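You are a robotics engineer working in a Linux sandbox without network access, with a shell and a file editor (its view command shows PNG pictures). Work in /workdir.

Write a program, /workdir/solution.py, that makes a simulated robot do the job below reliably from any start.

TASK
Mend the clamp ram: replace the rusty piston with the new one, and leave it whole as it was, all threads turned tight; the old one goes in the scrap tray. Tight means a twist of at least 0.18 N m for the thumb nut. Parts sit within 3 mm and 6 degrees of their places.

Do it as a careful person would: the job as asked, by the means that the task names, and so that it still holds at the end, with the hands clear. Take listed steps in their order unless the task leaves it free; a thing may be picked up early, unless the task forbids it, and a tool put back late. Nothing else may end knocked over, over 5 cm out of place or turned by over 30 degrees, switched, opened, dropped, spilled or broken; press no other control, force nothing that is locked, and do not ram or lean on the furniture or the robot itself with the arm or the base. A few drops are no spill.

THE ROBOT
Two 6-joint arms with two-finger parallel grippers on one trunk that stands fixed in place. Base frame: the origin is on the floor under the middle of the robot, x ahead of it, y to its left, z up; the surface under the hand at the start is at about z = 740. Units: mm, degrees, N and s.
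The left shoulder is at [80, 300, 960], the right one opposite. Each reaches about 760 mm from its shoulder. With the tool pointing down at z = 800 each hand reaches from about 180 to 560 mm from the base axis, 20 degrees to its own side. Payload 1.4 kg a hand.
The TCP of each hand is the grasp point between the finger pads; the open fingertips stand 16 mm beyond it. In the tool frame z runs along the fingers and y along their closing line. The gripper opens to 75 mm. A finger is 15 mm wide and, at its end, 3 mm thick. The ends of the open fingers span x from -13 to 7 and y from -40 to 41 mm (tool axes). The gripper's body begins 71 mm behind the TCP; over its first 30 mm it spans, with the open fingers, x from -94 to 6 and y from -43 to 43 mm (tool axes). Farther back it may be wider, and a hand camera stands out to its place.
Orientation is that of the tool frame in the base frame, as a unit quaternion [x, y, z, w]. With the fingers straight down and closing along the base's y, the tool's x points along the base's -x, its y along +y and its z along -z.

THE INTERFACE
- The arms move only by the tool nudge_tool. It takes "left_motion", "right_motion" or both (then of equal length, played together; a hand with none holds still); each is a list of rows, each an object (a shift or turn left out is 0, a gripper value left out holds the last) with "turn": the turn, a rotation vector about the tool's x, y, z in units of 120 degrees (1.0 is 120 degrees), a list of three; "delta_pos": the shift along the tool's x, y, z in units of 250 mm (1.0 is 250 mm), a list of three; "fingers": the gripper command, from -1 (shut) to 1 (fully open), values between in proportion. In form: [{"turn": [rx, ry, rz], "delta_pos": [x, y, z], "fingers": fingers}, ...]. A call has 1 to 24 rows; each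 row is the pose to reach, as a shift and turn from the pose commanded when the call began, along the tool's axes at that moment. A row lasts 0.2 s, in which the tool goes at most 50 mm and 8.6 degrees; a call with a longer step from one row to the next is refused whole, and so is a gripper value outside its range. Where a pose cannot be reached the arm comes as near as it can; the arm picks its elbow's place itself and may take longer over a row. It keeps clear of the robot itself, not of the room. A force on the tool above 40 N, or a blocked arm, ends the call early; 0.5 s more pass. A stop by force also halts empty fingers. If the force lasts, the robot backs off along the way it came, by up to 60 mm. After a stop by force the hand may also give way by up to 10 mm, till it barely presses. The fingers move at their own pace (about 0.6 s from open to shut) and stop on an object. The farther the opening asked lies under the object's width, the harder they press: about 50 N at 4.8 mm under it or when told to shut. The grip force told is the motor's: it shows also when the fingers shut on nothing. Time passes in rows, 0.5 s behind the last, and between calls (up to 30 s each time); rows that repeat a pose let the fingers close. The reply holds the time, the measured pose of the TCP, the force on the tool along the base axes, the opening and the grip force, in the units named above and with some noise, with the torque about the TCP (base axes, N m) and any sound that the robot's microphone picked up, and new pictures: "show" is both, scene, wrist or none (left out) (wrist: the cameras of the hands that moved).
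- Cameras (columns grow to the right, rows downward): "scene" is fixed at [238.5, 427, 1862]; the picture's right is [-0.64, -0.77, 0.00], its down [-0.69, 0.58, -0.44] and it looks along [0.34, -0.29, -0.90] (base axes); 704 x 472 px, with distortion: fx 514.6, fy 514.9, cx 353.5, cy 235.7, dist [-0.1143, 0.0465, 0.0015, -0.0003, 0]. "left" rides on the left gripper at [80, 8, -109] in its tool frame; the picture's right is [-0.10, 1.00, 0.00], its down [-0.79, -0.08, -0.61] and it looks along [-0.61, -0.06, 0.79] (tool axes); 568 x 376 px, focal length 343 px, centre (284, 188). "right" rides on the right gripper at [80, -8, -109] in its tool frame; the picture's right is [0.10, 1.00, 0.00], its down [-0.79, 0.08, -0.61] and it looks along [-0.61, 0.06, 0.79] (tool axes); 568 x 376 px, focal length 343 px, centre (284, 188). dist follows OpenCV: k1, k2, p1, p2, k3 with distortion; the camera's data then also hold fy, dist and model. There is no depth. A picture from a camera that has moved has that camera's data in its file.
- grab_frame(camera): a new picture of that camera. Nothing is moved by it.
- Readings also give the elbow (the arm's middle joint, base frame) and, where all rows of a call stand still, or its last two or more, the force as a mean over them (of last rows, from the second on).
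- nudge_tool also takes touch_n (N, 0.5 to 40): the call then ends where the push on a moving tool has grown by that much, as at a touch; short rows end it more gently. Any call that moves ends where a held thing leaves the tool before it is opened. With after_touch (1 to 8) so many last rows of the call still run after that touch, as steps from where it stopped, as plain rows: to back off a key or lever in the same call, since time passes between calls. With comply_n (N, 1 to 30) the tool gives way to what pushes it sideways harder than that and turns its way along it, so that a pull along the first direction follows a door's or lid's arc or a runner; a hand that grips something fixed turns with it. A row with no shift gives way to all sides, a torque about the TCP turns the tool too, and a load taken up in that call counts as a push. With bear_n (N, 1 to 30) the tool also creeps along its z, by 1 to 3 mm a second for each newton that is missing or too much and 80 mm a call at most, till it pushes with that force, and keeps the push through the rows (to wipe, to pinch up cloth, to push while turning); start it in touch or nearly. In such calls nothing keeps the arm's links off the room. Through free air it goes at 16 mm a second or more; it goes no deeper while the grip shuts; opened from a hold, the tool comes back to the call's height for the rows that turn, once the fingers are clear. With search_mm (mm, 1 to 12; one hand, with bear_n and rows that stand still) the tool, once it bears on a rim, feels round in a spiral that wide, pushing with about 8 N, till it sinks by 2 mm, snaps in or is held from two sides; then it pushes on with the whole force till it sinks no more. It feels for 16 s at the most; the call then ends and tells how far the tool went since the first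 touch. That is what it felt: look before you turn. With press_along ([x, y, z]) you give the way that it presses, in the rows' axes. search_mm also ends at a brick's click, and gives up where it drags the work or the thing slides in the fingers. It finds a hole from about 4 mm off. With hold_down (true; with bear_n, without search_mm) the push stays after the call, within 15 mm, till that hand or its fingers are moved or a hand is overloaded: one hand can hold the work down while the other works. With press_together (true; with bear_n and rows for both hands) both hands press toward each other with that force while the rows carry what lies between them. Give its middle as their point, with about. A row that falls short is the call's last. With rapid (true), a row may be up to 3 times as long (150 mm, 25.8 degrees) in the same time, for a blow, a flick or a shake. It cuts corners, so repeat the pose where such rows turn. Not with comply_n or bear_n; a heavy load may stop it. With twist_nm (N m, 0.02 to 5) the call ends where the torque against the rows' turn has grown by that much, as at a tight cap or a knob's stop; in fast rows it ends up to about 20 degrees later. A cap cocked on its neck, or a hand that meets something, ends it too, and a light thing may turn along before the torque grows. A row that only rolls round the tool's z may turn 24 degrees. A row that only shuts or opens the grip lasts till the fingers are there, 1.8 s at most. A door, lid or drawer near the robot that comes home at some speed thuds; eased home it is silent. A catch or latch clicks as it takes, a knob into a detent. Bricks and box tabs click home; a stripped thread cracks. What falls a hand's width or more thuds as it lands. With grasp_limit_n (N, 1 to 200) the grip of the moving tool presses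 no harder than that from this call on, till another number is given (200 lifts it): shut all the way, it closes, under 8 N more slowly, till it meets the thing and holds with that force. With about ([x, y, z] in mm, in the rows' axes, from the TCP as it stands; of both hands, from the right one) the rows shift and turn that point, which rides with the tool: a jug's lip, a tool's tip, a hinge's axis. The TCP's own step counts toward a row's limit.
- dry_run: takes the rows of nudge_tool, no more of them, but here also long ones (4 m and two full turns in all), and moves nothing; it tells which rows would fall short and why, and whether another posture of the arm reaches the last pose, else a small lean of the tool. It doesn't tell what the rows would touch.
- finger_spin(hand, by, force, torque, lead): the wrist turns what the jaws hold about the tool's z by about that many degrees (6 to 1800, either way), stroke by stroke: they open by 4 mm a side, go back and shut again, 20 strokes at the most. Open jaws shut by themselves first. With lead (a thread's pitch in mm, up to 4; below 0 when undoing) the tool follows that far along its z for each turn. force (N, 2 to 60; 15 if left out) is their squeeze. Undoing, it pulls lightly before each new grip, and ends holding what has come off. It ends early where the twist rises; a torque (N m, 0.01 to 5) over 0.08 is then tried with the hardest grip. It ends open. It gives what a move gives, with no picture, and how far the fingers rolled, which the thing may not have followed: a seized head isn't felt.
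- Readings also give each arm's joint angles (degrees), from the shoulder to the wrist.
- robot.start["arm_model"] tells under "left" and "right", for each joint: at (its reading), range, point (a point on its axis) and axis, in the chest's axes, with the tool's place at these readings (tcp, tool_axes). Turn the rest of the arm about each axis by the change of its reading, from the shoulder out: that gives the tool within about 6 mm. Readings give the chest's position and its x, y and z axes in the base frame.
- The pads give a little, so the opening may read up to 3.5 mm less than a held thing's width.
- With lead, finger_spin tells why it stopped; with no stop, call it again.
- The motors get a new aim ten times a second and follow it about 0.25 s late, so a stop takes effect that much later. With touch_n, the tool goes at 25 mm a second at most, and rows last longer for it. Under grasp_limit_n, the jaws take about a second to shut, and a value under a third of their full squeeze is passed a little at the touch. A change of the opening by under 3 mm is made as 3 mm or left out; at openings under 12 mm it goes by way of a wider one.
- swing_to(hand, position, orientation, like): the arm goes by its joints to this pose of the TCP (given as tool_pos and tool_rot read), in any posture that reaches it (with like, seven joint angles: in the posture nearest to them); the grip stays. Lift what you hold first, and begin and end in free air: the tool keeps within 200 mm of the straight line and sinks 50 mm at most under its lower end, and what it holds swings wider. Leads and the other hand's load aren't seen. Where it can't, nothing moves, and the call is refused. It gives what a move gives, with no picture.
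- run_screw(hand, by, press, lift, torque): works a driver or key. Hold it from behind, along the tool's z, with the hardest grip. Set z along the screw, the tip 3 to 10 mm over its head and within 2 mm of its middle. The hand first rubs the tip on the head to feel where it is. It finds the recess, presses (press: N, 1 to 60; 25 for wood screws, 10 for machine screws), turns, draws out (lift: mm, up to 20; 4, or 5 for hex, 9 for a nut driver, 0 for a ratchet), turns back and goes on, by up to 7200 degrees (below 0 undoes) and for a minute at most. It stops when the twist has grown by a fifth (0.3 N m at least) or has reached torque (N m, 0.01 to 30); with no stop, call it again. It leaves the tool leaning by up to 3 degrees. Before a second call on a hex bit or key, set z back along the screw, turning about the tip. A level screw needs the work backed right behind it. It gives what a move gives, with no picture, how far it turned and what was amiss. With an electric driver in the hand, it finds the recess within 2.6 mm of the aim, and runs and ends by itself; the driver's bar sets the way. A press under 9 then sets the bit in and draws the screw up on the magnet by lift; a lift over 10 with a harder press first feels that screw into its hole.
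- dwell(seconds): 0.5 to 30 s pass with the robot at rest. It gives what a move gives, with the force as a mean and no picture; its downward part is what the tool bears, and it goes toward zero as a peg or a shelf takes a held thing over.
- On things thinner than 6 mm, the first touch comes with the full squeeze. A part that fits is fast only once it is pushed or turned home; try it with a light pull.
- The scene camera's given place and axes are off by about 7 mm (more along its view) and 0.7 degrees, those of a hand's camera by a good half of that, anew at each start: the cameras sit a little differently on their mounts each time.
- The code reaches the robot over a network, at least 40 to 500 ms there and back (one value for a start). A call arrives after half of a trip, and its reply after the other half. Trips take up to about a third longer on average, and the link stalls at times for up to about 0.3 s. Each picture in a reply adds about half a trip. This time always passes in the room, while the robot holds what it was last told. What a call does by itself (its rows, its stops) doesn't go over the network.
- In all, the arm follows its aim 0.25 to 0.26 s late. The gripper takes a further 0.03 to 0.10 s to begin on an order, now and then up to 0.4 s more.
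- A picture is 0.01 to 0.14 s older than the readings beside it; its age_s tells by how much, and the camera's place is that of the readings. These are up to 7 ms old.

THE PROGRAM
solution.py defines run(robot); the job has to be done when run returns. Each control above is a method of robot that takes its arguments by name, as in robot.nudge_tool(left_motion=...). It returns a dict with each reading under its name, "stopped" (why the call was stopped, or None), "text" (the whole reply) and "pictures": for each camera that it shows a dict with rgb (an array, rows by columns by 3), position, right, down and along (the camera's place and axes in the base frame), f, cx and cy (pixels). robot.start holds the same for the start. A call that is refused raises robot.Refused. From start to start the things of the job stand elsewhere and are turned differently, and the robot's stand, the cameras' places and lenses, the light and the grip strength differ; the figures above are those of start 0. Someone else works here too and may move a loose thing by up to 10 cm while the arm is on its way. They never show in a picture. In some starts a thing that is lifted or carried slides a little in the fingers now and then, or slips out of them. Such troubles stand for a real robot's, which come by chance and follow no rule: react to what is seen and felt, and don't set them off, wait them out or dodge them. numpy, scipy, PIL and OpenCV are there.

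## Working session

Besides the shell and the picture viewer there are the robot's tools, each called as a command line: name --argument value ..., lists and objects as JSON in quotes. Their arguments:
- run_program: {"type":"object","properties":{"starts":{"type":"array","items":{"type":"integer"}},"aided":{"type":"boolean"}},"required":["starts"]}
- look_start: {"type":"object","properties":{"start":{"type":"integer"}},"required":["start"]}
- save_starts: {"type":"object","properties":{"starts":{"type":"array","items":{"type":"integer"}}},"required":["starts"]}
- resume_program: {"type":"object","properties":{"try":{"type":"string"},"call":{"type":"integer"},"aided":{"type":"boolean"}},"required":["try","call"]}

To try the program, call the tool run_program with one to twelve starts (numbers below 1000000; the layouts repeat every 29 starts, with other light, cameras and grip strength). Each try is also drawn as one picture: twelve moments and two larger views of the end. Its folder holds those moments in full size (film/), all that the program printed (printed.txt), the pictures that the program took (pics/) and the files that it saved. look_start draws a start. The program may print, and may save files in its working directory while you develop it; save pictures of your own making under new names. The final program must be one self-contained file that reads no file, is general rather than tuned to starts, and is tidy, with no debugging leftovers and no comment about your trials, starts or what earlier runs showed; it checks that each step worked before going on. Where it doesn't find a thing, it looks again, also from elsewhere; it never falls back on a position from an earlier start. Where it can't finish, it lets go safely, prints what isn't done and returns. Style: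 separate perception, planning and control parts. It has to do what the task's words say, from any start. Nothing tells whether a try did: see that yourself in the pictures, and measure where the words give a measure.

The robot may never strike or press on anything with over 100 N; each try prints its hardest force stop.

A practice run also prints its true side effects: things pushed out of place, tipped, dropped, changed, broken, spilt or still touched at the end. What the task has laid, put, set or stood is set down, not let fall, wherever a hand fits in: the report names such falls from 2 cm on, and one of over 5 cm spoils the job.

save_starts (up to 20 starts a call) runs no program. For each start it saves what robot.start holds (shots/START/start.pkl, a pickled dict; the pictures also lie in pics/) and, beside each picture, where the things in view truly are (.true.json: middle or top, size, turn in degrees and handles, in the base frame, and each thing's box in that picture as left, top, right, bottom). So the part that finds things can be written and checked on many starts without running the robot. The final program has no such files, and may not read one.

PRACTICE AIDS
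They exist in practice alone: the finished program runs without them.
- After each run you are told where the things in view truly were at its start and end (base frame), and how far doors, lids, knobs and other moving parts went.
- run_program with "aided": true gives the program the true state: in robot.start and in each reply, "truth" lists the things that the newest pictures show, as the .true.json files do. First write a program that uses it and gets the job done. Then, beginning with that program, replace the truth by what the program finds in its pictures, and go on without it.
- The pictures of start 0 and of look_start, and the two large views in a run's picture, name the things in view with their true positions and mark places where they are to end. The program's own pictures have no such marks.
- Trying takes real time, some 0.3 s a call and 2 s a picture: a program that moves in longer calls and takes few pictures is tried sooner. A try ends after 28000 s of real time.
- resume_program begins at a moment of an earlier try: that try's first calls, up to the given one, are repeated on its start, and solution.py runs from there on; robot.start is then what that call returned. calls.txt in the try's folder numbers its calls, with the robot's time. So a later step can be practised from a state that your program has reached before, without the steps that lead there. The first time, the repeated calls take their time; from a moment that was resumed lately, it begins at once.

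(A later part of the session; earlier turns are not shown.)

```bash
cd /workdir/dev; cat c_see.py
```

```text
# ======================================================================================================
# Perception
# ======================================================================================================

VIVID = ("blue", "red", "brass", "yellow", "rust")
ALIKE = {"blue": ["blue"], "red": ["red", "rust"], "rust": ["red", "rust", "brass"],
         "brass": ["brass", "yellow"], "yellow": ["brass"]}


def likeness(rgb, colour):
    """How well pixels match a named colour, from 0 to 1."""
    r, g, b = rgb[..., 0], rgb[..., 1], rgb[..., 2]
    total = r + g + b + 20
    if colour == "blue":
        return ramp((b - r) / total, 0.06, 0.12)
    if colour == "red":
        return ramp((r - g) / total, 0.2, 0.3)
    if colour == "rust":
        return ramp((r - 1.5 * g + 0.5 * b) / total, 0.025, 0.08)
    if colour == "yellow":
        return ramp((g - b) / total, 0.2, 0.27)
    glare = ramp(np.minimum(r, g), 215, 240)
    return np.maximum(ramp((g - b) / total, 0.08, 0.15) * ramp((r - b) / total, 0.1, 0.2), glare)


class Picture:
    """One camera picture. `hidden` marks the pixels that the hand itself covers."""

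    def __init__(self, data):
        self.rgb = data["rgb"]
        self.image = cv2.GaussianBlur(self.rgb.astype(np.float32), (0, 0), 0.7)
        self.focal, self.middle = data["f"], np.array([data["cx"], data["cy"]]) - 0.5
        axes = Rotation.from_matrix(np.c_[data["right"], data["down"], data["along"]]).as_matrix()
        self.told_pose = pose(axes, data["position"])
        self.lens, self.hidden = data.get("dist"), np.zeros(self.rgb.shape[:2], np.uint8)
        self.camera, self.q, self.sighted = None, None, 0

    def pixels(self, points):
        flat = points[..., :2] / np.maximum(points[..., 2:], 1)
        if self.lens is not None:
            square = np.minimum((flat ** 2).sum(-1, keepdims=True), 1.5)
            flat = flat * (1 + self.lens[0] * square + self.lens[1] * square ** 2)
        return self.focal * flat + self.middle

    def rays(self, pixels):
        return np.c_[(pixels - self.middle) / self.focal, np.ones(len(pixels))]

    def sample(self, pixels, image=None):
        return cv2.remap(self.image if image is None else image, pixels[..., 0].astype(np.float32),
                         pixels[..., 1].astype(np.float32), cv2.INTER_LINEAR, borderMode=cv2.BORDER_REPLICATE)

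    def shows(self, pixels, border=4):
        height, width = self.hidden.shape
        inside = ((pixels > border) & (pixels < [width - 1 - border, height - 1 - border])).all(1)
        inside[inside] = self.hidden[pixels[inside, 1].astype(int), pixels[inside, 0].astype(int)] == 0
        return inside

    def hide_hand(self, mount, opening):
        view = inverse(mount)
        for side in (1, -1):
            outline = np.vstack([[[6, 26, -75]], FINGER, [[-80, 2, -70], [6, 2, -75]]]) + [0, opening / 2, 0]
            cv2.fillPoly(self.hidden, [np.int32(np.round(self.pixels(apply(view, outline * [1, side, 1]))))], 1)
        body = [[8, -90, -57], [8, 90, -57], [8, 90, -90], [8, -90, -90]]
        cv2.fillPoly(self.hidden, [np.int32(self.pixels(apply(view, body)))], 1)
        self.hidden = cv2.dilate(self.hidden, cv2.getStructuringElement(cv2.MORPH_ELLIPSE, (9, 9)))


def cast(bodies, rays):
    """Depth and face (three numbers a solid, -1 for none) that rays meet. Bodies: (solids, pose in the camera)."""
    depth, face, number = np.full(len(rays), np.inf), np.full(len(rays), -1), 0
    for solids, T in bodies:
        origin, local = inverse(T)[:3, 3], rays @ T[:3, :3]
        for solid in solids:
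            d, f = solid.entry(origin, local)
            nearer = d < depth
            depth[nearer], face[nearer] = d[nearer], 3 * number + f[nearer]
            number += 1
    return depth, face


def colours_of(bodies, faces):
    return np.array([solid.colour for solids, _ in bodies for solid in solids] + ["none"])[faces // 3]


def normals(picture, points, tangents):
    along = picture.pixels(points + 0.1 * tangents) - picture.pixels(points)
    size = np.linalg.norm(along, axis=1) + 1e-9
    return np.c_[-along[:, 1], along[:, 0]] / size[:, None], size > 0.02 * picture.focal / points[:, 2]


def visible_edges(picture, targets, others, gap):
    """The targets' edge points in view: place, normal in the picture, and the colours on either side."""
    points, tangents, owners, number = [], [], [], 0
    for solids, T in targets:
        for solid in solids:
            if not solid.blind:
                p, t = solid.edges(inverse(T)[:3, 3], gap)
                points.append(apply(T, p))
                tangents.append(t @ T[:3, :3].T)
                owners.append(np.full(len(p), number))
            number += 1
    points, tangents, owners = np.vstack(points), np.vstack(tangents), np.concatenate(owners)
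    keep = points[:, 2] > 30
    keep[keep] = picture.shows(picture.pixels(points[keep]))
    points, owners = points[keep], owners[keep]
    normal, usable = normals(picture, points, tangents[keep])
    probes = np.vstack([picture.pixels(points) + step * normal for step in (0, -0.4, 0.4, -2.2, 2.2)])
    depth, face = (a.reshape(5, -1) for a in cast(targets + others, picture.rays(probes)))
    keep = (usable & (depth[0] > points[:, 2] - 0.7) & (face[1] != face[2]) & (face[1] == face[3])
            & (face[2] == face[4]) & ((face[1] // 3 == owners) | (face[2] // 3 == owners)))
    return points[keep], normal[keep], colours_of(targets + others, face[1:3, keep])


def seek_edges(picture, pixels, normal, colours, reach):
    """Offset along each normal to the likeliest edge within `reach` pixels, and how much it is trusted."""
    steps = np.arange(-reach - 2.5, reach + 2.6, 0.5)
    line = pixels[:, None] + steps[None, :, None] * normal[:, None]
    aside = np.c_[normal[:, 1], -normal[:, 0]][:, None]
    profile = (picture.sample(line - aside) + picture.sample(line) + picture.sample(line + aside)) / 3
    slope = np.linalg.norm(profile[:, 2:] - profile[:, :-2], axis=2)
    before, after, steps = profile[:, 1:-9], profile[:, 9:-1], steps[5:-5]
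    left, peak, right = slope[:, 3:-5], slope[:, 4:-4], slope[:, 5:-3]
    darker = np.diff(np.isin(colours, ("finger", "hole")).astype(int), axis=0).T
    trust = np.where(darker, ramp(darker * (before.sum(2) - after.sum(2)), 10, 40), 1.0)
    for colour in VIVID:
        first, second = (colours == colour)[..., None] & (darker == 0)
        if first.any() or second.any():
            a, b = likeness(before, colour), likeness(after, colour)
            trust *= np.where(first, a, 1 - 0.8 * a * second) * np.where(second, b, 1 - 0.8 * b * first)
    merit = np.minimum(peak, 25) ** 0.7 * trust * np.exp(-0.5 * (steps / reach) ** 2)
    merit *= (peak >= left) & (peak > right) & (peak > 4)
    best = np.arange(len(pixels)), merit.argmax(1)
    offset = steps[best[1]] + 0.25 * (left - right)[best] / np.minimum((left - 2 * peak + right)[best], -1e-6)
    weight = (merit[best] > 0) * trust[best] * ramp(peak[best], 3, 14)
    return np.where(weight > 0, offset, 0), weight


class Fit:
    """Result of an edge fit: the correction (in the camera's frame), and how much of the outline supports it."""

    def __init__(self, correction, found, sought, covariance):
        self.correction, self.found, self.covariance = correction, found, covariance
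        self.share = found / max(sought, 1)
        self.merit, self.good = found * self.share ** 2, self.share > 0.5 and found > 15


def fit_edges(picture, edges_at, frame, sigma, reaches, start=None):
    """Move edges onto the picture's. `edges_at(correction)` lists them; `sigma` is the leeway along `frame`'s axes."""
    x = np.zeros(6) if start is None else np.array(start, float)
    prior = np.linalg.inv(sigma if np.ndim(sigma) == 2 else np.diag(np.square(sigma)))
    found, sought, information = 0, 0, prior
    for reach in reaches:
        now = frame @ twist_pose(x)
        points, normal, colours = edges_at(now @ inverse(frame))
        if len(points) < 8:
            found = 0
            break
        offset, weight = seek_edges(picture, picture.pixels(points), normal, colours, reach)
        depth = points[:, 2:]
        gradient = np.c_[normal, -(normal * points[:, :2] / depth).sum(1)] * picture.focal / depth
        J = np.c_[gradient @ frame[:3, :3], np.radians(np.cross(points - now[:3, 3], gradient)) @ frame[:3, :3]]
        step = np.zeros(6)
        for scale in (0.6, 0.5, 0.35, 0.25, 0.25, 0.25):
            miss = offset - J @ step
            w = weight / (1 + (miss / max(scale * reach, 0.7)) ** 2) ** 2 * min(1.0, (3 / reach) ** 2)
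            information = J.T @ (J * w[:, None]) + prior
            step = np.linalg.solve(information, J.T @ (w * offset) - prior @ x)
        x = np.r_[x[:3] + step[:3], turn_vector(turn(step[3:]) @ turn(x[3:]))]
        near = np.abs(offset - J @ step) < np.maximum(0.9, 0.5 * picture.focal / depth[:, 0])
        found, sought = int((near & (weight > 0.2)).sum()), len(points)
    return Fit(frame @ twist_pose(x) @ inverse(frame), found, sought, np.linalg.inv(information))


def fit_bodies(picture, targets, others, frame, sigma, reaches=(8, 5, 3, 2, 2), start=None, gap=2.5):
    """Fit the targets as one rigid group; the others only hide them."""
    def edges_at(correction):
        return visible_edges(picture, [(solids, correction @ T) for solids, T in targets], others, gap)
    return fit_edges(picture, edges_at, frame, sigma, reaches, start)


def colour_shift(picture, targets, others, reach):
    """The shift in the picture (pixels) at which the targets' colours match it best."""
    cell = 4
    height, width = np.array(picture.hidden.shape) // cell
    u, v = np.meshgrid(np.arange(width) * cell + 1.5, np.arange(height) * cell + 1.5)
    _, face = cast(targets + others, picture.rays(np.c_[u.ravel(), v.ravel()]))
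    face[face // 3 >= sum(len(solids) for solids, _ in targets)] = -1
    colours = colours_of(targets, face).reshape(u.shape)
    small = cv2.resize(picture.image, (width, height), interpolation=cv2.INTER_AREA)
    shown = 1 - cv2.resize(picture.hidden, (width, height), interpolation=cv2.INTER_NEAREST)
    pad = reach // cell
    merit = -1e-3 * np.hypot(*np.mgrid[-pad:pad + 1, -pad:pad + 1])
    for colour, worth in (("blue", 1), ("red", 3), ("brass", 1), ("yellow", 1)):
        if (colours == colour).sum() > 3:
            seen = np.pad((likeness(small, colour) - 0.4) * shown, pad).astype(np.float32)
            merit += worth * cv2.matchTemplate(seen, (colours == colour).astype(np.float32), cv2.TM_CCORR)
    row, column = np.unravel_index(merit.argmax(), merit.shape)
    return np.array([column - pad, row - pad]) * float(cell)


def candidates(picture, bodies, region, yaws=(0,), cell=3.0):
    """Where upright bodies may stand, by the colours of their tops: (score, pose), the best first.

    `region` gives the corners (low x, low y, high x, high y) and the level of the ground to be searched.
    """
    x, y = np.meshgrid(np.arange(region[0], region[2], cell), np.arange(region[1], region[3], cell))
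    view, scores, count = inverse(picture.camera), np.zeros((len(yaws),) + x.shape, np.float32), 0
    for solid, T in ((solid, T) for solids, T in bodies for solid in solids):
        if solid.colour not in VIVID or solid.blind:
            continue
        top = solid.centre[2] + solid.half[2]
        pixels = picture.pixels(apply(view, np.dstack([x, y, np.full(x.shape, region[4] + T[2, 3] + top)])))
        seen = picture.sample(pixels, likeness(picture.image, solid.colour).astype(np.float32))
        seen *= picture.shows(pixels.reshape(-1, 2), 0).reshape(x.shape)
        steps = int((length(solid.half[:2]) + length(apply(T, solid.centre)[:2]) + 35) / cell)
        u, v = np.meshgrid(*[np.arange(-steps, steps + 1) * cell] * 2)
        for score, yaw in zip(scores, yaws):
            points = apply(inverse(pose(turn([0, 0, yaw])) @ T), np.c_[u.ravel(), v.ravel(), 0 * u.ravel()])
            points[:, 2] = top
            distance = solid.distance(points).reshape(u.shape)
            inside, around = distance < 0.1, (distance > 15) & (distance < 35)
            score += cv2.filter2D(seen, -1, inside / inside.sum() - around / around.sum())
        count += 1
    best = scores.max(0) / count
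    peaks = np.argwhere((best == cv2.dilate(best, np.ones((15, 15)))) & (best > 0.08))
    found = [(best[i, j], pose(turn([0, 0, yaws[scores[:, i, j].argmax()]]), (x[i, j], y[i, j], region[4])))
             for i, j in peaks]
    return sorted(found, key=lambda candidate: -candidate[0])[:5]


def colour_share(picture, points, bodies, colours):
    """The share of these ground points, as far as they are in view, that show one of the colours; else None."""
    points = apply(inverse(picture.camera), points)
    pixels = picture.pixels(points)
    shown = picture.shows(pixels) & (cast(in_view(picture, bodies), picture.rays(pixels))[0] > points[:, 2])
    if shown.sum() < len(points) / 5:
        return None
    rgb = picture.sample(pixels[shown][None])[0]
    return float((np.max([likeness(rgb, colour) for colour in colours], axis=0) > 0.6).mean())


def find_mount(picture, mount, opening):
    """Where the camera really sits on the hand, from the outline of the fingers. Returns it with the fit."""
    t = np.array([0.15, 0.38, 0.62, 0.85])[:, None]
    line = np.vstack([a + (b - a) * t for a, b in zip(FINGER, FINGER[1:])]) + [0, opening / 2, 0]
    along = np.repeat(np.diff(FINGER, axis=0), len(t), axis=0)
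    points = np.vstack([line, line * [1, -1, 1]])
    tangents = np.vstack([along, -along * [1, -1, 1]])
    tangents /= np.linalg.norm(tangents, axis=1)[:, None]
    view = inverse(mount)

    shape = np.zeros(picture.hidden.shape, np.float32)
    for half in np.split(picture.pixels(apply(view, points)), 2):
        cv2.fillPoly(shape, [np.int32(half)], 1)
    shape -= cv2.GaussianBlur(shape, (0, 0), 5)
    shape[int(picture.middle[1]) + 80:] = 0
    darkness = np.pad(-np.log(picture.image.mean(2) + 10), 36, mode="edge")
    merit = cv2.matchTemplate(darkness, shape - shape.mean(), cv2.TM_CCORR)
    row, column = np.unravel_index(merit.argmax(), merit.shape)
    start = np.r_[column - 36, row - 36, 0, 0, 0, 0] * view[2, 3] / picture.focal

    def edges_at(correction):
        T = correction @ view
        p = apply(T, points)
        keep = picture.shows(picture.pixels(p)) & (picture.pixels(p)[:, 1] < picture.middle[1] + 110)
        return p[keep], normals(picture, p, tangents @ T[:3, :3].T)[0][keep], np.full((2, keep.sum()), "finger")
    fit = fit_edges(picture, edges_at, np.eye(4), [12, 12, 12, 0.9, 0.9, 0.9], (12, 8, 6, 4, 3, 2, 2), start)
    return inverse(fit.correction @ view), fit


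def in_view(picture, bodies):
    view = inverse(picture.camera)
    return [(solids, view @ T) for solids, T in bodies]


def finger_bodies(tool, opening):
    """The fingers of a hand as solids, to hide what lies behind them from another camera."""
    return [([block(half_x, 4 + half_x / 4, top - 20, top, "dark", (7 - half_x, side * (opening / 2 + 3 + half_x / 4)))
              for side in (1, -1) for half_x, top in ((13, 17), (22, -3), (31, -23), (40, -43))], tool)]


def fit_camera(picture, ram, others, mount, roughly):
    """Correct the picture's camera pose by the ram's outline. Returns the fit, or None where it is not seen."""
    def attempts():
        if not roughly:
            yield [4, 4, 4, 1, 1, 1], (8, 5, 3, 2, 2), np.zeros(3)
        shift = colour_shift(picture, targets, others, 100 if roughly else 40) * depth / picture.focal
        yield [20, 20, 20, 4, 4, 4] if roughly else [8, 8, 8, 2, 2, 2], (14, 10, 7, 5, 3, 2, 2), np.r_[shift, 0]
        for shift in ((4, 0, 0), (-4, 0, 0), (0, 4, 0), (0, -4, 0)):
            yield [4, 4, 4, 1, 1, 1], (12, 8, 5, 3, 2, 2), np.array(shift)

    view, targets, others = inverse(picture.camera), in_view(picture, ram), in_view(picture, others)
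    frame, points = pose(view[:3, :3], inverse(mount)[:3, 3]), visible_edges(picture, targets, others, 2.5)[0]
    if len(points) < 90:
        return None
    depth, best = np.median(points[:, 2]), None
    for sigma, reaches, shift in attempts():
        fit = fit_bodies(picture, targets, others, frame, sigma, reaches, np.r_[frame[:3, :3].T @ shift, 0, 0, 0])
        best = fit if best is None or fit.merit > best.merit else best
        if best.share > 0.6:
            break
    dbg_fit('ram', picture, best, targets)  # DBG
    if best.share < 0.43 or best.found < 55:
        return None
    picture.camera = picture.camera @ inverse(best.correction)
    return best


def fit_part(picture, part, guess, others, frame, sigma, reaches=(8, 5, 3, 2, 2)):
    """A part's pose near a guess, and the fit. `sigma` is its leeway along the axes of `frame`."""
    target = in_view(picture, [(part.solids, guess)])
    fit = fit_bodies(picture, target, in_view(picture, others), inverse(picture.camera) @ frame, sigma, reaches,
                     gap=1.5 if part.radius < 30 else 2.5)
    dbg_fit(part.name, picture, fit, target)  # DBG
    return picture.camera @ fit.correction @ target[0][1], fit


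def fit_nearby(picture, part, guess, others, tries=5):
    """The pose of a part that rests on level ground as guessed and near the guess, and the fit."""
    def fit_from(start):
        frame = pose(p=apply(start, part.mark.centre))
        found, fit = fit_part(picture, part, start, others, frame, [10, 10, 2, 0.7, 0.7, 10], (12, 8, 5, 3, 2, 2))
        fits.append((moved(start, difference(found, start) * [1, 1, 1, 0, 0, 1]), fit))
        return max(fits, key=lambda pair: pair[1].merit)

    fits = []
    for shift in ((0, 0), (0, -9), (0, 9), (8, 0), (-8, 0))[:tries]:
        best = fit_from(shifted(guess, picture.camera[:3, :2] @ shift * [1, 1, 0]))
        if best[1].share > 0.75:
            return best
    if tries > 1 and 20 < tilt_of(guess) < 160:
        pivot = pose(p=apply(best[0], part.mark.centre))
        for start in [pivot @ pose(turn([0, 0, yaw])) @ inverse(pivot) @ best[0] for yaw in (-9, -4, 4, 9)]:
            best = fit_from(start)
    return best


def colour_match(picture, part, T, others):
    """How well the picture has the part's colour where the part, so placed, would show it; 0 if it is hidden."""
    bodies = in_view(picture, [(part.solids, T)] + others)
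    outline = picture.pixels(apply(bodies[0][1], part.mark.edges(UP, 6)[0]))
    pixels = np.linspace(outline.min(0), outline.max(0), 24).T
    pixels = np.dstack(np.meshgrid(*pixels)).reshape(-1, 2)
    face = cast(bodies, picture.rays(pixels))[1]
    keep = picture.shows(pixels) & (face < 3 * len(part.solids)) & (colours_of(bodies, face) == part.mark.colour)
    return likeness(picture.sample(pixels[keep][None]), part.mark.colour).mean() if keep.sum() > 20 else 0.0


def greyed(picture, bodies, colours):
    """A copy of the picture in which the bodies have lost these colours."""
    height, width = picture.hidden.shape
    u, v = np.meshgrid(np.arange(1.5, width, 4), np.arange(1.5, height, 4))
    face = cast(in_view(picture, bodies), picture.rays(np.c_[u.ravel(), v.ravel()]))[1]
    mask = cv2.dilate(np.uint8(np.isin(colours_of(bodies, face), colours).reshape(u.shape)), np.ones((5, 5)))
    result = copy.copy(picture)
    result.image = np.where(cv2.resize(mask, (width, height))[..., None], np.float32(100), picture.image)
    return result


def search(picture, part, others):
    """Look all over the board, and on what stands on it, for a part lying in any way: its pose, or None."""
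    eye, view, options = picture.camera[:3, 3], inverse(picture.camera), []
    rest = greyed(picture, others, ALIKE[part.mark.colour])
    yaws = (0,) if part.is_round else range(0, 180, 15)
    for score, spot in candidates(rest, [([part.mark], np.eye(4))], (-130, -460, 280, 460, 0), yaws)[:3]:
        dbg('cand', score, spot[:3, 3])  # DBG
        ray = apply(spot, part.mark.centre) - eye
        depth, face = cast(in_view(picture, others), view[None, :3, :3] @ ray)
        on_top = face[0] >= 0 and face[0] % 3 == 2
        for level, tilt in itertools.product({0, max(eye[2] + depth[0] * ray[2], 0) if on_top else 0}, part.tilts):
            fits = []
            for yaw in range(0, 360, 24) if tilt % 180 else (heading_of(spot),):
                guess = shifted(part.resting(tilt, yaw), level * UP)
                guess[:2, 3] += (eye + ray * (apply(guess, part.mark.centre) - eye)[2] / ray[2])[:2]
                if clearance(apply(guess, part.outline), others) > -6:
                    fits.append(fit_nearby(picture, part, guess, others, 1))
            for guess, _ in sorted(fits, key=lambda pair: -pair[1].merit)[:2]:
                found, fit = fit_nearby(picture, part, guess, others)
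                match = colour_match(rest, part, found, others)
                dbg('   option', tilt, level, found[:3, 3], heading_of(found), fit.share, fit.found, match)  # DBG
                if fit.good and fit.found > part.least_seen and match > 0.35:
                    options.append((fit.merit * match * (1 if tilt else 1.15), fit.share, found))
            if part.height > 100 and any(share > 0.72 for _, share, _ in options):
                break
        if any(share > 0.62 for _, share, _ in options):
            break
    return max(options, key=lambda option: option[0])[2] if options else None


def fit_level(picture, part, levels, others):
    """How far above its seat a part on the ram is, near one of these levels; None where it is not there."""
    guesses = [shifted(part.seat, level * UP) for level in levels]
    fits = [fit_part(picture, part, guess, others, guess, [1, 1, 3, 1, 1, 1], (5, 3, 2, 2)) for guess in guesses]
    found, fit = max(fits, key=lambda pair: pair[1].merit)
    return max(found[2, 3] - part.seat[2, 3], 0) if fit.good else None


SLIDES = [(shift, swing) for shift in (0, 8) for swing in (-48, -32, -16, 0, 16, 32, 48)]


def fit_held(picture, part, tool, hold, doubt, others):
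    """A held part's pose as its own hand's camera shows it, and the fit. It may have slid or swung in the fingers."""
    frame = tool @ pose(p=PINCH)
    best = fit_part(picture, part, tool @ hold, others, frame, doubt + np.diag([0.5, 0.3, 0.5, 0.2, 0.4, 0.2]) ** 2)
    for slides, enough in ((((0, 0), (6, 0), (0, 8), (0, -8)), 0.62), (SLIDES, 0.5)):
        for shift, swing in slides if best[1].share < enough else ():
            guess = frame @ twist_pose([0, 0, shift, 0, swing, 0]) @ inverse(frame) @ tool @ hold
            other = fit_part(picture, part, guess, others, frame, [4, 0.7, 4, 1, 6, 1], (12, 8, 5, 3, 2, 2))
            best = other if other[1].merit > 1.25 * best[1].merit + 2 else best
    return best


def fit_watched(picture, part, guess, others):
    """A held part's pose as a camera shows it from the side, or None. Its distance is left as guessed."""
    frame = pose(picture.camera[:3, :3], guess[:3, 3])
    fits = [fit_part(picture, part, shifted(guess, height * UP), others, frame, [2.5, 3, 0.3, 0.2, 0.2, 0.8])
            for height in (0, -4, 4)]
    found, fit = max(fits, key=lambda pair: pair[1].merit)
    return found if fit.share > 0.55 and fit.found > 50 else None
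```

```bash
cd /workdir/dev; cat d_plan.py
```

```text
# ======================================================================================================
# Planning
# ======================================================================================================

JOINTS = [0, 1, 3, 4, 5, 6]
JERK = np.array([0.07, 0.1, 0.17, 0.17, 0.15, 0.15])
SAFE_LEVEL = PISTON_HEIGHT + 20


class Kinematics:
    """The arm as its motors read it, in the base frame."""

    def __init__(self, start, hand):
        model, chest = start["arm_model"][hand], pose(np.array(start["chest axes"]).T, start["chest position"])
        self.rest = np.array(model["at"])[JOINTS]
        self.stops = np.array(model["range"])[JOINTS].T
        self.low, self.high = self.stops[0] + [2, 2, 26, 2, 2, 2], self.stops[1] - 1.5
        self.points = apply(chest, np.array(model["point"])[JOINTS])
        axes = np.array(model["axis"])[JOINTS] @ chest[:3, :3].T
        self.axes = axes / np.linalg.norm(axes, axis=1)[:, None]
        self.tool = chest @ pose(Rotation.from_matrix(np.array(model["tool_axes"]).T).as_matrix(), model["tcp"])

    def chain(self, q):
        """Tool pose, and its change (mm and degrees) for each degree of each joint."""
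        R, p, points, axes = np.eye(3), np.zeros(3), np.empty((6, 3)), np.empty((6, 3))
        for i in range(6):
            points[i], axes[i] = R @ self.points[i] + p, R @ self.axes[i]
            R = R @ turn(self.axes[i] * (q[i] - self.rest[i]))
            p = points[i] - R @ self.points[i]
        T = pose(R, p) @ self.tool
        return T, np.vstack([np.radians(np.cross(axes, T[:3, 3] - points)).T, axes.T])

    def forward(self, q):
        return self.chain(q)[0]

    def refine(self, q, T, trust=1.0):
        """The joint angles that agree best with readings of them and of the tool's pose."""
        now, J = self.chain(q)
        return q + np.linalg.solve(J.T @ J + trust * np.eye(6), J.T @ difference(T, now))

    def guess(self, T):
        """Joint angles of the usual elbow-up posture, roughly."""
        reach = T[:3, 3] - 200 * T[:3, 2] - 44 * T[:3, 0] - self.points[0]
        bearing = np.degrees(np.arctan2(reach[1], reach[0]))
        q = self.rest.copy()
        q[0] = bearing * self.axes[0, 2]
        q[5] = np.clip(wrap(heading_of(T[:, 1:]) - 90 - bearing) * self.axes[5, 2], -110, 110)
        return q

    def solve(self, T, q=None, offsets=0.0):
        """Joint readings for a tool pose, and what is left of the error. Out of reach, the tool rather leans."""
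        q, weight, last = np.array(self.guess(T) if q is None else q, float), np.repeat([1, 0.7], 3), np.inf
        for _ in range(40):
            now, J = self.chain(q + offsets)
            error, J = difference(T, now) * weight, J * weight[:, None]
            if length(error) < 0.005 or abs(last - length(error)) < 0.001:
                break
            last = length(error)
            for _ in range(3):
                step = np.linalg.solve(J.T @ J + 0.004 * np.eye(6), J.T @ error)
                stuck = (q <= self.low) & (step < 0) | (q >= self.high) & (step > 0)
                if not stuck.any():
                    break
                J[:, stuck] = 0
            q = np.clip(q + step * min(1, 25 / (np.abs(step).max() + 1e-9)), self.low, self.high)
        return q, length(error)


class Calibration:
    """The arm as it truly stands in the ram's frame, kept by a Kalman filter over sightings of the ram.

    Its state: the joints' offsets, the base's pose, the joints' play, the hand's offset, and an error of the last
    sighting's surroundings that fades with distance. `slack` tells on which side of its play each joint lies.
    """

    LOCAL = np.array([0.5, 0.5, 0.5, 0.15, 0.15, 0.15])
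    SIGMA = np.r_[2, 2, 2, 3, 3, 3, 30, 30, 15, 1, 1, 5, np.full(6, 0.05), 1.5, 1, 1.5, 0.6, 0.6, 0.3, LOCAL]

    def __init__(self, kinematics, base):
        self.kinematics, self.nominal, self.slack = kinematics, base, np.zeros(6)
        self.x = np.r_[np.zeros(12), 0.12, 0.04, 0.02, 0.05, 0.06, 0.06, np.zeros(12)]
        self.covariance, self.seen_at, self.sightings = np.diag(self.SIGMA ** 2), base, 0

    @property
    def base(self):
        return twist_pose(self.x[6:12]) @ self.nominal

    def follow(self, q, path):
        """Take in that the motors went from `q` through these postures."""
        for step in np.diff([q] + list(path), axis=0):
            self.slack = np.clip(self.slack + step / 0.12, -1, 1)

    def jolt(self, size):
        """Allow for the ram having shifted by about so many millimetres."""
        self.covariance[[6, 7, 11], [6, 7, 11]] += (size * np.array([1, 1, 0.7])) ** 2

    def nearness(self, T):
        apart = difference(T, self.seen_at)
        return np.exp(-(length(apart[:3]) / 150) ** 2 - (length(apart[3:]) / 60) ** 2)

    def plain(self, q, x):
        tool = self.kinematics.forward(q + x[:6] - x[12:18] * self.slack)
        return twist_pose(x[6:12]) @ self.nominal @ tool @ twist_pose(x[18:24])

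    def forward(self, q):
        T = self.plain(q, self.x)
        return moved(T, self.x[24:] * self.nearness(T))

    def add(self, q, tool, covariance):
        """Take in that the tool was seen at `tool` while the joints read `q`."""
        keep = np.r_[np.ones(24), np.full(6, 0.9 * self.nearness(tool))]
        prior = self.x = self.x * keep
        P = self.covariance * np.outer(keep, keep) + np.diag((1 - keep ** 2) * self.SIGMA ** 2)
        for _ in range(3):
            now = moved(self.plain(q, self.x), self.x[24:])
            H = np.array([difference(moved(self.plain(q, x), x[24:]), now) for x in self.x + np.eye(30) / 100]).T * 100
            gain = P @ H.T @ np.linalg.inv(H @ P @ H.T + covariance + np.diag((self.LOCAL / 4) ** 2))
            self.x = prior + gain @ (difference(tool, now) + H @ (self.x - prior))
        self.covariance, self.seen_at, self.sightings = P - gain @ H @ P, tool, self.sightings + 1

    def solve(self, T, q=None):
        """Joint readings that put the tool at T, and their margin to the limits (below 0: out of reach)."""
        goal = inverse(self.base) @ moved(T, -self.x[24:] * self.nearness(T)) @ inverse(twist_pose(self.x[18:24]))
        q, error = self.kinematics.solve(goal, q, self.x[:6] - self.x[12:18] * self.slack)
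        margin = np.minimum(q - self.kinematics.low, self.kinematics.high - q).min()
        return q, (margin if error < 0.1 else -error)


@functools.lru_cache(None)
def hand_points(opening):
    """Points on the hand's surface, in the tool frame."""
    points = []
    for z in np.r_[np.arange(16, -33, -4), -40, -48, -56, -64]:
        back = np.interp(z, np.r_[-70, FINGER[:8:-1, 2]], np.r_[-80, FINGER[:8:-1, 0]])
        thickness = np.interp(z, FINGER[:8, 2], FINGER[:8, 1])
        for x in np.linspace(back, 6, int((6 - back) / (5 if z > -33 else 12)) + 2):
            points += [(x, side * (opening / 2 + y), z) for side in (1, -1) for y in (0, thickness)]
    for low, high in (((-94, -55, -101), (6, 55, -71)), ((-80, -35, -240), (-8, 35, -101)),
                      ((52, -32, -136), (106, 32, -90)), ((6, -15, -150), (52, 15, -115))):
        grid = np.meshgrid(*[np.linspace(a, b, int((b - a) / 22) + 2) for a, b in zip(low, high)])
        points += list(np.stack(grid, -1).reshape(-1, 3))
    return np.array(points, float)


def clearance(points, bodies):
    """Least distance of points from the board and from the bodies."""
    least = points[:, 2].min()
    for solids, T in bodies:
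        local = apply(inverse(T), points)
        local = local[np.linalg.norm(local - [0, 0, 50], axis=1) < 135 + min(least, 60)]
        if len(local):
            least = min([least] + [solid.distance(local).min() for solid in solids])
    return least


def holds(part, lean, grip_height, pinch=PINCH):
    """The ways to hold a part with the fingers leaning so far from its axis: its poses in the tool frame."""
    return [inverse(pose(R, grip_height * UP - R @ pinch))
            for R in (hand_axes(heading, lean) for heading in ((90,) if part.is_round else (90, -90)))]


def room_for(part):
    return min(FULL_OPENING, part.width + 22)


def best_stance(model, part, hold, place, rise, bodies, any_turn=False, step=15):
    """The easiest tool pose that has a held part at `place` and can lift it by `rise`: (cost, pose), or None."""
    options = []
    for spin in range(0, 360, step) if part.is_round or any_turn else (0,):
        tool = place @ pose(turn([0, 0, spin])) @ inverse(hold)
        if tool[2, 2] > 0 or abs(tool[2, 1]) > 0.06 + abs(hold[1, 2]):
            continue
        q, margin = model.solve(tool)
        if margin > 1:
            margin = min(margin, model.solve(shifted(tool, (rise + part.sag) * UP), q)[1])
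        if margin > 1:
            options.append((12 / min(margin + 1, 12) + abs(q[5]) / 90 + abs(q[4] - 90) / 60, tool))
    best = None
    for cost, tool in sorted(options, key=lambda option: option[0]):
        if best is not None and best[0] < cost + 1:
            break
        points = apply(tool, hand_points(room_for(part)))
        gap = min(clearance(points + height * UP, bodies) for height in (0, 20, 45))
        body = clearance(points[hand_points(room_for(part))[:, 2] < -35], bodies)
        cost += 8 / min(gap, 8) + 3 * (1 - min(body, 30) / 30) if gap > 1.5 and body > 8 else np.inf
        if cost < (np.inf if best is None else best[0]):
            best = cost, tool
    return best


def best_grasp(models, scene, part, goal=None, rise=0.0):
    """Hand, hold and tool pose to take an upright part with, such that it can also be put at `goal`; or None."""
    bodies, best = scene.bodies(but=part), None
    for lean in (0, 8, 16, 24, 32, 40, 50, 60):
        if best is not None and best[0] < 5 + lean / 8:
            break
        for (hand, model), hold in itertools.product(models.items(), holds(part, lean, part.grips[0])):
            take = best_stance(model, part, hold, part.pose, part.guided * part.seated + 25, bodies)
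            put = take and (best_stance(model, part, hold, goal, rise, bodies) if goal is not None else take)
            if put and (best is None or take[0] + put[0] + lean / 8 < best[0]):
                best = take[0] + put[0] + lean / 8, hand, hold, take[1]
    return best and best[1:]


def righting_grasp(models, scene, part):
    """Hand, hold and tool pose to take a fallen part with, the fingers as nearly along its axis as they can be."""
    bodies = scene.bodies(but=part)
    for gain, shallow in itertools.product((38, 30, 22, 14, 6, -4, -14), (0, 2.5, 5)):
        options = []
        for (hand, model), sign in itertools.product(models.items(), (1, -1)):
            pinch = PINCH + shallow * np.array([0.5, 0, 1])
            hold = holds(part, sign * (tilt_of(part.pose) - gain), part.grips[1], pinch)[0]
            take = best_stance(model, part, hold, part.pose, 50, bodies, step=5)
            if take:
                options.append((take[0], hand, hold, take[1]))
        if options:
            return min(options, key=lambda option: option[0])[1:]
    return None


def parking_places(model, scene, part, hold, toward):
    """Free spots on the board for a held part, upright or else as nearly so as it can be: its poses, the best first."""
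    taken, shoulder = scene.bodies(but=part), apply(model.base, model.kinematics.points[0])
    x, y = np.meshgrid(*[np.arange(-half + 40, half - 39, 20) for half in BOARD.half[:2]])
    spots = np.c_[x.ravel(), y.ravel(), 0 * x.ravel()] + BOARD.centre * [1, 1, 0]
    room, inside = np.full(len(spots), np.inf), (BOARD.half - np.abs(spots - BOARD.centre))[:, :2].min(1)
    for solids, T in taken:
        for solid in solids:
            local = apply(inverse(T), spots) * [1, 1, 0] + solid.centre * UP
            room = np.minimum(room, solid.distance(local) - min(0.3 * (solid.centre[2] + solid.half[2]), 25))
    room -= part.radius
    reach = np.linalg.norm((spots - shoulder)[:, :2], axis=1)
    cost = np.maximum(0, 35 - room) * 2 + np.maximum(0, np.abs(reach - 320) - 50) / 3 + np.maximum(0, 80 - inside) * 0.7
    order = [i for i in np.argsort(cost + np.hypot(*spots.T[:2]) / 8 + spots[:, :2] @ toward / -1000) if room[i] > 12]
    along = -hold[2, :3]
    for tilt in np.arange(0, np.degrees(np.arccos(along[2])) + 1, 8):
        rest = pose(turn(tilt * np.cross(along, UP) / (length(along[:2]) + 1e-9)))
        rest[2, 3] -= apply(rest, part.outline)[:, 2].min()
        upright_hold = hold @ inverse(rest)
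        if apply(inverse(upright_hold), hand_points(room_for(part)))[:, 2].min() > 1.5:
            for i in order[:120:2]:
                stance = best_stance(model, part, upright_hold, pose(p=spots[i]), 60, taken, any_turn=True)
                if stance:
                    yield stance[1] @ hold


def best_strokes(models, scene, nut):
    """Hand and tool poses for the longest stroke round a nut, anticlockwise; or None."""
    bodies, best = scene.bodies(but=nut), None
    for lean in (16, 8, 0, 24):
        hold = holds(nut, lean, nut.grips[0])[0]
        for hand, model in models.items():
            run, last = [], None
            for spin in range(0, 720, 10):
                if spin < 360:
                    tool = nut.seat @ pose(turn([0, 0, spin])) @ inverse(hold)
                    q, margin = model.solve(shifted(tool, (THREAD_LENGTH + 2) * UP))
                    usable = margin > 1.5 and clearance(apply(tool, hand_points(nut.width + 11)), bodies) > 2
                    run.append((usable, q, tool))
            count = 0
            for i in range(72):
                usable, q, tool = run[i % 36]
                count = (count + 1 if last is not None and np.abs(q - last).max() < 30 else 1) if usable else 0
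                last = q
                merit = count - lean / 6
                if count > 4 and (best is None or merit > best[0]):
                    tools = [run[k % 36][2] for k in range(i + 1 - count, i + 1)]
                    merit -= 5 * (model.solve(shifted(tools[count // 2], 40 * UP))[1] < 1)
                    best = (merit, hand, tools) if best is None or merit > best[0] else best
    return best and best[1:]


def viewpoint(model, target, distance, swing=0.0):
    """A posture from which the hand's camera looks at `target` from about that distance."""
    away = target[:2] - apply(model.base, model.kinematics.points[0])[:2]
    bearing = np.degrees(np.arctan2(away[1], away[0]))
    for lean in (0, 10, 20, 30, 40, 50):
        R = hand_axes(bearing + swing, lean)
        tool = pose(R, target - R @ (np.array([80, 0, -109]) + distance * np.array([-0.5, 0, 0.866])))
        q, margin = model.solve(tool)
        if margin > 3:
            break
    return tool


def sideline(model, target, side, other):
    """A tool pose from which the camera sees `target` from its arm's side, clear of the `other` hand's points."""
    for distance, swing, lean in itertools.product((370, 410, 450, 500), (90, 75, 60), (25, 35, 45)):
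        R = hand_axes(heading_of(model.base) - side * swing, lean)
        tool = pose(R, target - R @ (np.array([80, 0, -109]) + distance * np.array([-0.5, 0, 0.866])))
        points = apply(tool, hand_points(75))
        if points[:, 2].min() > SAFE_LEVEL and cdist(points, other).min() > 55 and model.solve(tool)[1] > 3:
            return tool
    return None


def straight(model, q, goal):
    """Postures on the straight way from a posture to a tool pose."""
    start, path = model.forward(q), []
    way = difference(goal, start)
    count = int(max(length(way[:3]) / 12, length(way[3:]) / 5)) + 1
    for i in range(1, count + 1):
        q = model.solve(moved(start, way * i / count), q)[0]
        path.append(q)
    return path


def gentlest_step(J, miss):
    """A joint step that takes up a small miss with few joints, since each joint that moves does so with a jerk."""
    options = []
    for used in itertools.product((0, 1), repeat=6):
        A = J * used
        step = np.linalg.solve(A.T @ A + 0.02 * np.eye(6), A.T @ miss)
        options.append((length(miss - A @ step) ** 2 + length(A * JERK) ** 2 if any(used) else np.inf, step))
    return min(options, key=lambda option: option[0])[1]


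def wiggle(model, q, goal, centre, radius, swing):
    """Postures that carry a held part once round a small circle and swing it about its upright, back to `goal`."""
    path = []
    for t in np.linspace(0, 1, 13)[1:]:
        size, angle = min(1, 6 * t, 8 * (1 - t)), 2 * np.pi * 1.25 * t + 5 * radius
        x = size * np.array([radius * np.cos(angle), radius * np.sin(angle), 0, 0, 0, swing * np.sin(4 * np.pi * t)])
        q = model.solve(moved(pose(p=centre), x) @ pose(p=-centre) @ goal, q)[0]
        path.append(q)
    return path


def route(model, q, goal, points, bodies):
    """Postures that lead up, across at a safe height, and down to `goal`; or None. `points` outline hand and load."""
    start, end = model.forward(q), model.solve(goal)[0]
    for level in np.arange(SAFE_LEVEL, SAFE_LEVEL + 161, 20):
        up, down = (straight(model, posture, shifted(T, UP * max(0, level - apply(T, points)[:, 2].min())))
                    for posture, T in ((q, start), (end, goal)))
        count = int(np.abs(down[-1] - up[-1]).max() / 3) + 2
        across = list(np.linspace(up[-1], down[-1], count)[1:])
        outlines = (apply(model.forward(posture), points) for posture in across[::2])
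        if all(p[:, 2].min() > SAFE_LEVEL - 8 and clearance(p, bodies) > 14 for p in outlines):
            return up + across + down[-2::-1] + [end]
    return None
```

```bash
cd /workdir/dev; cat e_arm.py
```

```text
# ======================================================================================================
# Control
# ======================================================================================================


class Setback(Exception):
    """A step did not work; the job looks again and goes on from what it finds."""


class Arm:
    """One arm, moved in the ram's frame.

    The joints are soft and have friction. So the posture commanded (`aim`) leads the one wanted (`want`) by their
    `sag`, and by DRAG to the `side` on which each last moved. A part is pressed by wanting it beyond what it touches.
    """

    DRAG = np.array([0.2, 0.5, 0.25, 0.25, 0.25, 0.2])

    def __init__(self, robot, hand):
        self.robot, self.hand = robot, hand
        self.kinematics = Kinematics(robot.start, hand)
        self.model = Calibration(self.kinematics, pose(p=-BOARD_LEVEL * UP))
        self.mount, self.part, self.hold, self.doubt, self.limit = MOUNT[hand], None, None, None, FULL_SQUEEZE
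        self.take(robot.start)
        self.aim, self.want, self.side, self.sag = self.q, self.q, np.zeros(6), np.zeros(6)
        self.restart()

    def take(self, reply):
        """Keep the readings of a reply."""
        name, self.reply = self.hand + "_", reply
        read = pose(Rotation.from_quat(reply[name + "tool_rot"]).as_matrix(), reply[name + "tool_pos"])
        self.q = self.kinematics.refine(np.array(reply[name + "joint angles"])[JOINTS], read)
        self.opening, self.squeeze = reply[name + "grip_width"], reply[name + "grip_force"]
        self.force = self.model.base[:3, :3] @ reply[name + "contact_force"]
        self.torque = self.model.base[:3, :3] @ reply[name + "torque"]

    @property
    def tool(self):
        return self.model.forward(self.q)

    @property
    def load(self):
        """Where the held part is."""
        return self.tool @ self.hold

    @property
    def level(self):
        """How high the held part is over its seat."""
        return self.load[2, 3] - self.part.seat[2, 3]

    @property
    def lag(self):
        """How far the tool is from where it is wanted."""
        return difference(self.tool, self.model.forward(self.want))

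    def aim_for(self, q):
        return np.clip(q + self.DRAG * self.side + self.sag, *self.kinematics.stops)

    def restart(self):
        """Command the present posture outright, which ends any push and any doubt about what is commanded."""
        self.want, self.side = self.q, np.zeros(6)
        self.aim = self.aim_for(self.q)
        T = self.kinematics.forward(self.aim)
        try:
            self.take(self.robot.swing_to(hand=self.hand, position=T[:3, 3].tolist(),
                                          orientation=Rotation.from_matrix(T[:3, :3]).as_quat().tolist(),
                                          like=np.insert(self.aim, 2, 0).tolist()))
        except self.robot.Refused as refusal:  # DBG
            dbg('REFUSED', refusal)  # DBG
        except self.robot.Refused:
            pass
        dbg_call(self, 'restart', {}, None, 0)  # DBG
        self.accept()

    def send(self, aims, opening=None, **options):
        """Command joint postures, a row each."""
        start, rows = inverse(self.kinematics.forward(self.aim)), []
        for aim in aims:
            step = start @ self.kinematics.forward(aim)
            rows.append({"turn": (turn_vector(step[:3, :3]) / 120).tolist(), "delta_pos": (step[:3, 3] / 250).tolist()})
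            if opening is not None:
                rows[-1]["fingers"] = float(np.clip(2 * opening / FULL_OPENING - 1, -1, 1))
        try:
            self.take(self.robot.nudge_tool(**{self.hand + "_motion": rows}, **options))
            stop = self.reply["stopped"] or next((key for key in self.reply if "out of reach" in key), None)
        except self.robot.Refused as refusal:
            stop = str(refusal)
        self.aim = aims[-1]
        dbg_call(self, 'nudge', options, opening, len(rows))  # DBG
        left_tool = "left the tool" in (stop or "")
        if stop:
            self.restart()
        if self.part and (self.opening < 4 or left_tool):
            part, self.part = self.part, None
            part.pose = self.load
            part.lose()
            raise Setback(f"the {part.name} slipped out of the fingers")
        if stop and not left_tool:
            raise Setback(f"the {self.hand} arm was stopped ({stop})")

    def play(self, postures, opening=None, free=True, **options):
        """Take the joints through these postures, a row each. A `free` move is not meant to touch anything."""
        for first in range(0, len(postures), 24):
            aims, before = [], self.q
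            for q in postures[first:first + 24]:
                self.side = self.side + (np.sign(q - self.want) - self.side) * ramp(np.abs(q - self.want), 0.01, 0.1)
                self.want = q
                aims.append(self.aim_for(q))
            self.send(aims, opening, **options)
            self.model.follow(before, np.array(postures[first:first + 24]) + self.q - self.want)
            if free and length(self.lag[:3]) > 22:
                raise Setback(f"the {self.hand} hand met something")
        if free:
            self.accept()

    def accept(self):
        """Take the present posture as the one that was meant, and put what is left over down to sag."""
        self.side = np.clip(self.side + np.clip((self.want - self.q) / 2, -0.1, 0.1) / self.DRAG, -1.5, 1.5)
        self.want, self.sag = self.q, np.clip(self.aim - self.q - self.DRAG * self.side, -2.5, 2.5)
        dbg('         sag', self.sag)  # DBG

    def relax(self):
        """Take back the push on what the tool touches."""
        self.want = self.q
        self.send(np.linspace(self.aim, self.aim_for(self.q), 3)[1:])

    def spaced(self, path, pace, sweep=6.0):
        """Postures along a path of postures, at most `pace` mm and `sweep` degrees a row, easing in and out."""
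        path = np.array([self.want] + list(path))
        poses = [self.kinematics.forward(q) for q in path]
        steps = [difference(b, a) for a, b in zip(poses, poses[1:])]
        cost = np.array([max(length(s[:3]) / pace, length(s[3:]) / sweep, np.abs(d).max() / (sweep + 1), 1e-3)
                         for s, d in zip(steps, np.diff(path, axis=0))])
        marks = np.r_[0, np.cumsum(cost)]
        count = int(np.ceil(marks[-1])) + (2 if marks[-1] > 1.5 else 0)
        speeds = np.minimum(1, np.minimum(np.arange(1, count + 1), np.arange(count, 0, -1)) / 3)
        at = np.cumsum(speeds) / speeds.sum() * marks[-1]
        return list(np.array([np.interp(at, marks, joint) for joint in path.T]).T)

    def go(self, goal, opening=None, pace=20, free=True):
        """Move the tool straight to a pose."""
        self.play(self.spaced(straight(self.model, self.want, goal), pace), opening, free)

    def rise(self, height, pace=10, free=True):
        self.go(shifted(self.model.forward(self.want), height * UP), pace=pace, free=free)

    def steer(self, place, height, pace):
        """Want the held part `height` above `place`, making up for how far it has drifted off that upright."""
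        goal = moved(self.model.forward(self.want) @ self.hold, 0.8 * difference(place, self.load))
        goal[2, 3] = place[2, 3] + height
        self.go(goal @ inverse(self.hold), pace=pace, free=False)

    def grip(self, opening, squeeze=FULL_SQUEEZE):
        options = {} if squeeze == self.limit else {"grasp_limit_n": squeeze}
        self.limit = squeeze
        self.play([self.want] * (2 if squeeze == FULL_SQUEEZE else 6), opening, free=False, **options)

    def check_grip(self, part):
        if not 0.7 * part.width < self.opening < part.width + 3:
            raise Setback(f"the fingers missed the {part.name}")

    def tool_for(self, place):
        """The tool pose that has the held part at `place`; a round part keeps its present turn."""
        return pose(nearest_axes(place, self.load[:3, :3], self.part.is_round), place[:3, 3]) @ inverse(self.hold)

    def wiggle(self, radius, swing):
        goal = self.model.forward(self.want)
        self.play(wiggle(self.model, self.want, goal, self.load[:3, 3], radius, swing), free=False)

    def sweep(self, tools, level, opening):
        """Open or shut the fingers, then turn the hand quickly through the tool poses, raised by `level`."""
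        path = [self.want]
        for tool in tools:
            path.append(self.model.solve(shifted(tool, level * UP), path[-1])[0])
        self.play([path[1]] * 2 + path[3:-1:2] + [path[-1]] * (1 + (opening == 0)), opening, free=False, rapid=True)
        if opening:
            if length(self.lag[:3]) > 9:
                raise Setback("the fingers met something")
            self.accept()

    def settle(self, goal, point, slack, tries=6):
        """Work the joints through their friction till the tool's `point` is where `goal` has it.

        `slack` is what may be left sideways, in height, in tilt and in heading.
        """
        at, weight, pushed = pose(p=point), 1 / np.array(slack)[[0, 0, 1, 2, 2, 3]], np.zeros(3)
        goal = self.model.forward(self.model.solve(goal, self.want)[0])
        for attempt in range(tries + 1):
            miss = difference(goal @ at, self.tool @ at)
            dbg('      settle', miss)  # DBG
            pushed += miss[:3] * (attempt > 0)
            if length(pushed) > 18 and length(miss[:3]) > 6:
                raise Setback(f"the {self.hand} hand met something")
            miss *= weight
            if attempt == tries or max(length(miss[:2]), abs(miss[2]), length(miss[3:5]), abs(miss[5])) < 1:
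                return
            J = np.array([difference(self.model.forward(q) @ at, self.tool @ at) for q in self.q + np.eye(6)]).T
            self.play(self.spaced([self.want + gentlest_step(J * weight[:, None], miss)], 10))

    def picture(self):
        picture = Picture(self.robot.grab_frame(camera=self.hand)["pictures"][self.hand])
        self.q = picture.q = self.kinematics.refine(self.q, picture.told_pose @ inverse(MOUNT[self.hand]), 0.001)
        picture.hide_hand(self.mount, self.opening)
        picture.camera = self.tool @ self.mount
        dbg_picture(self, picture)  # DBG
        return picture
```

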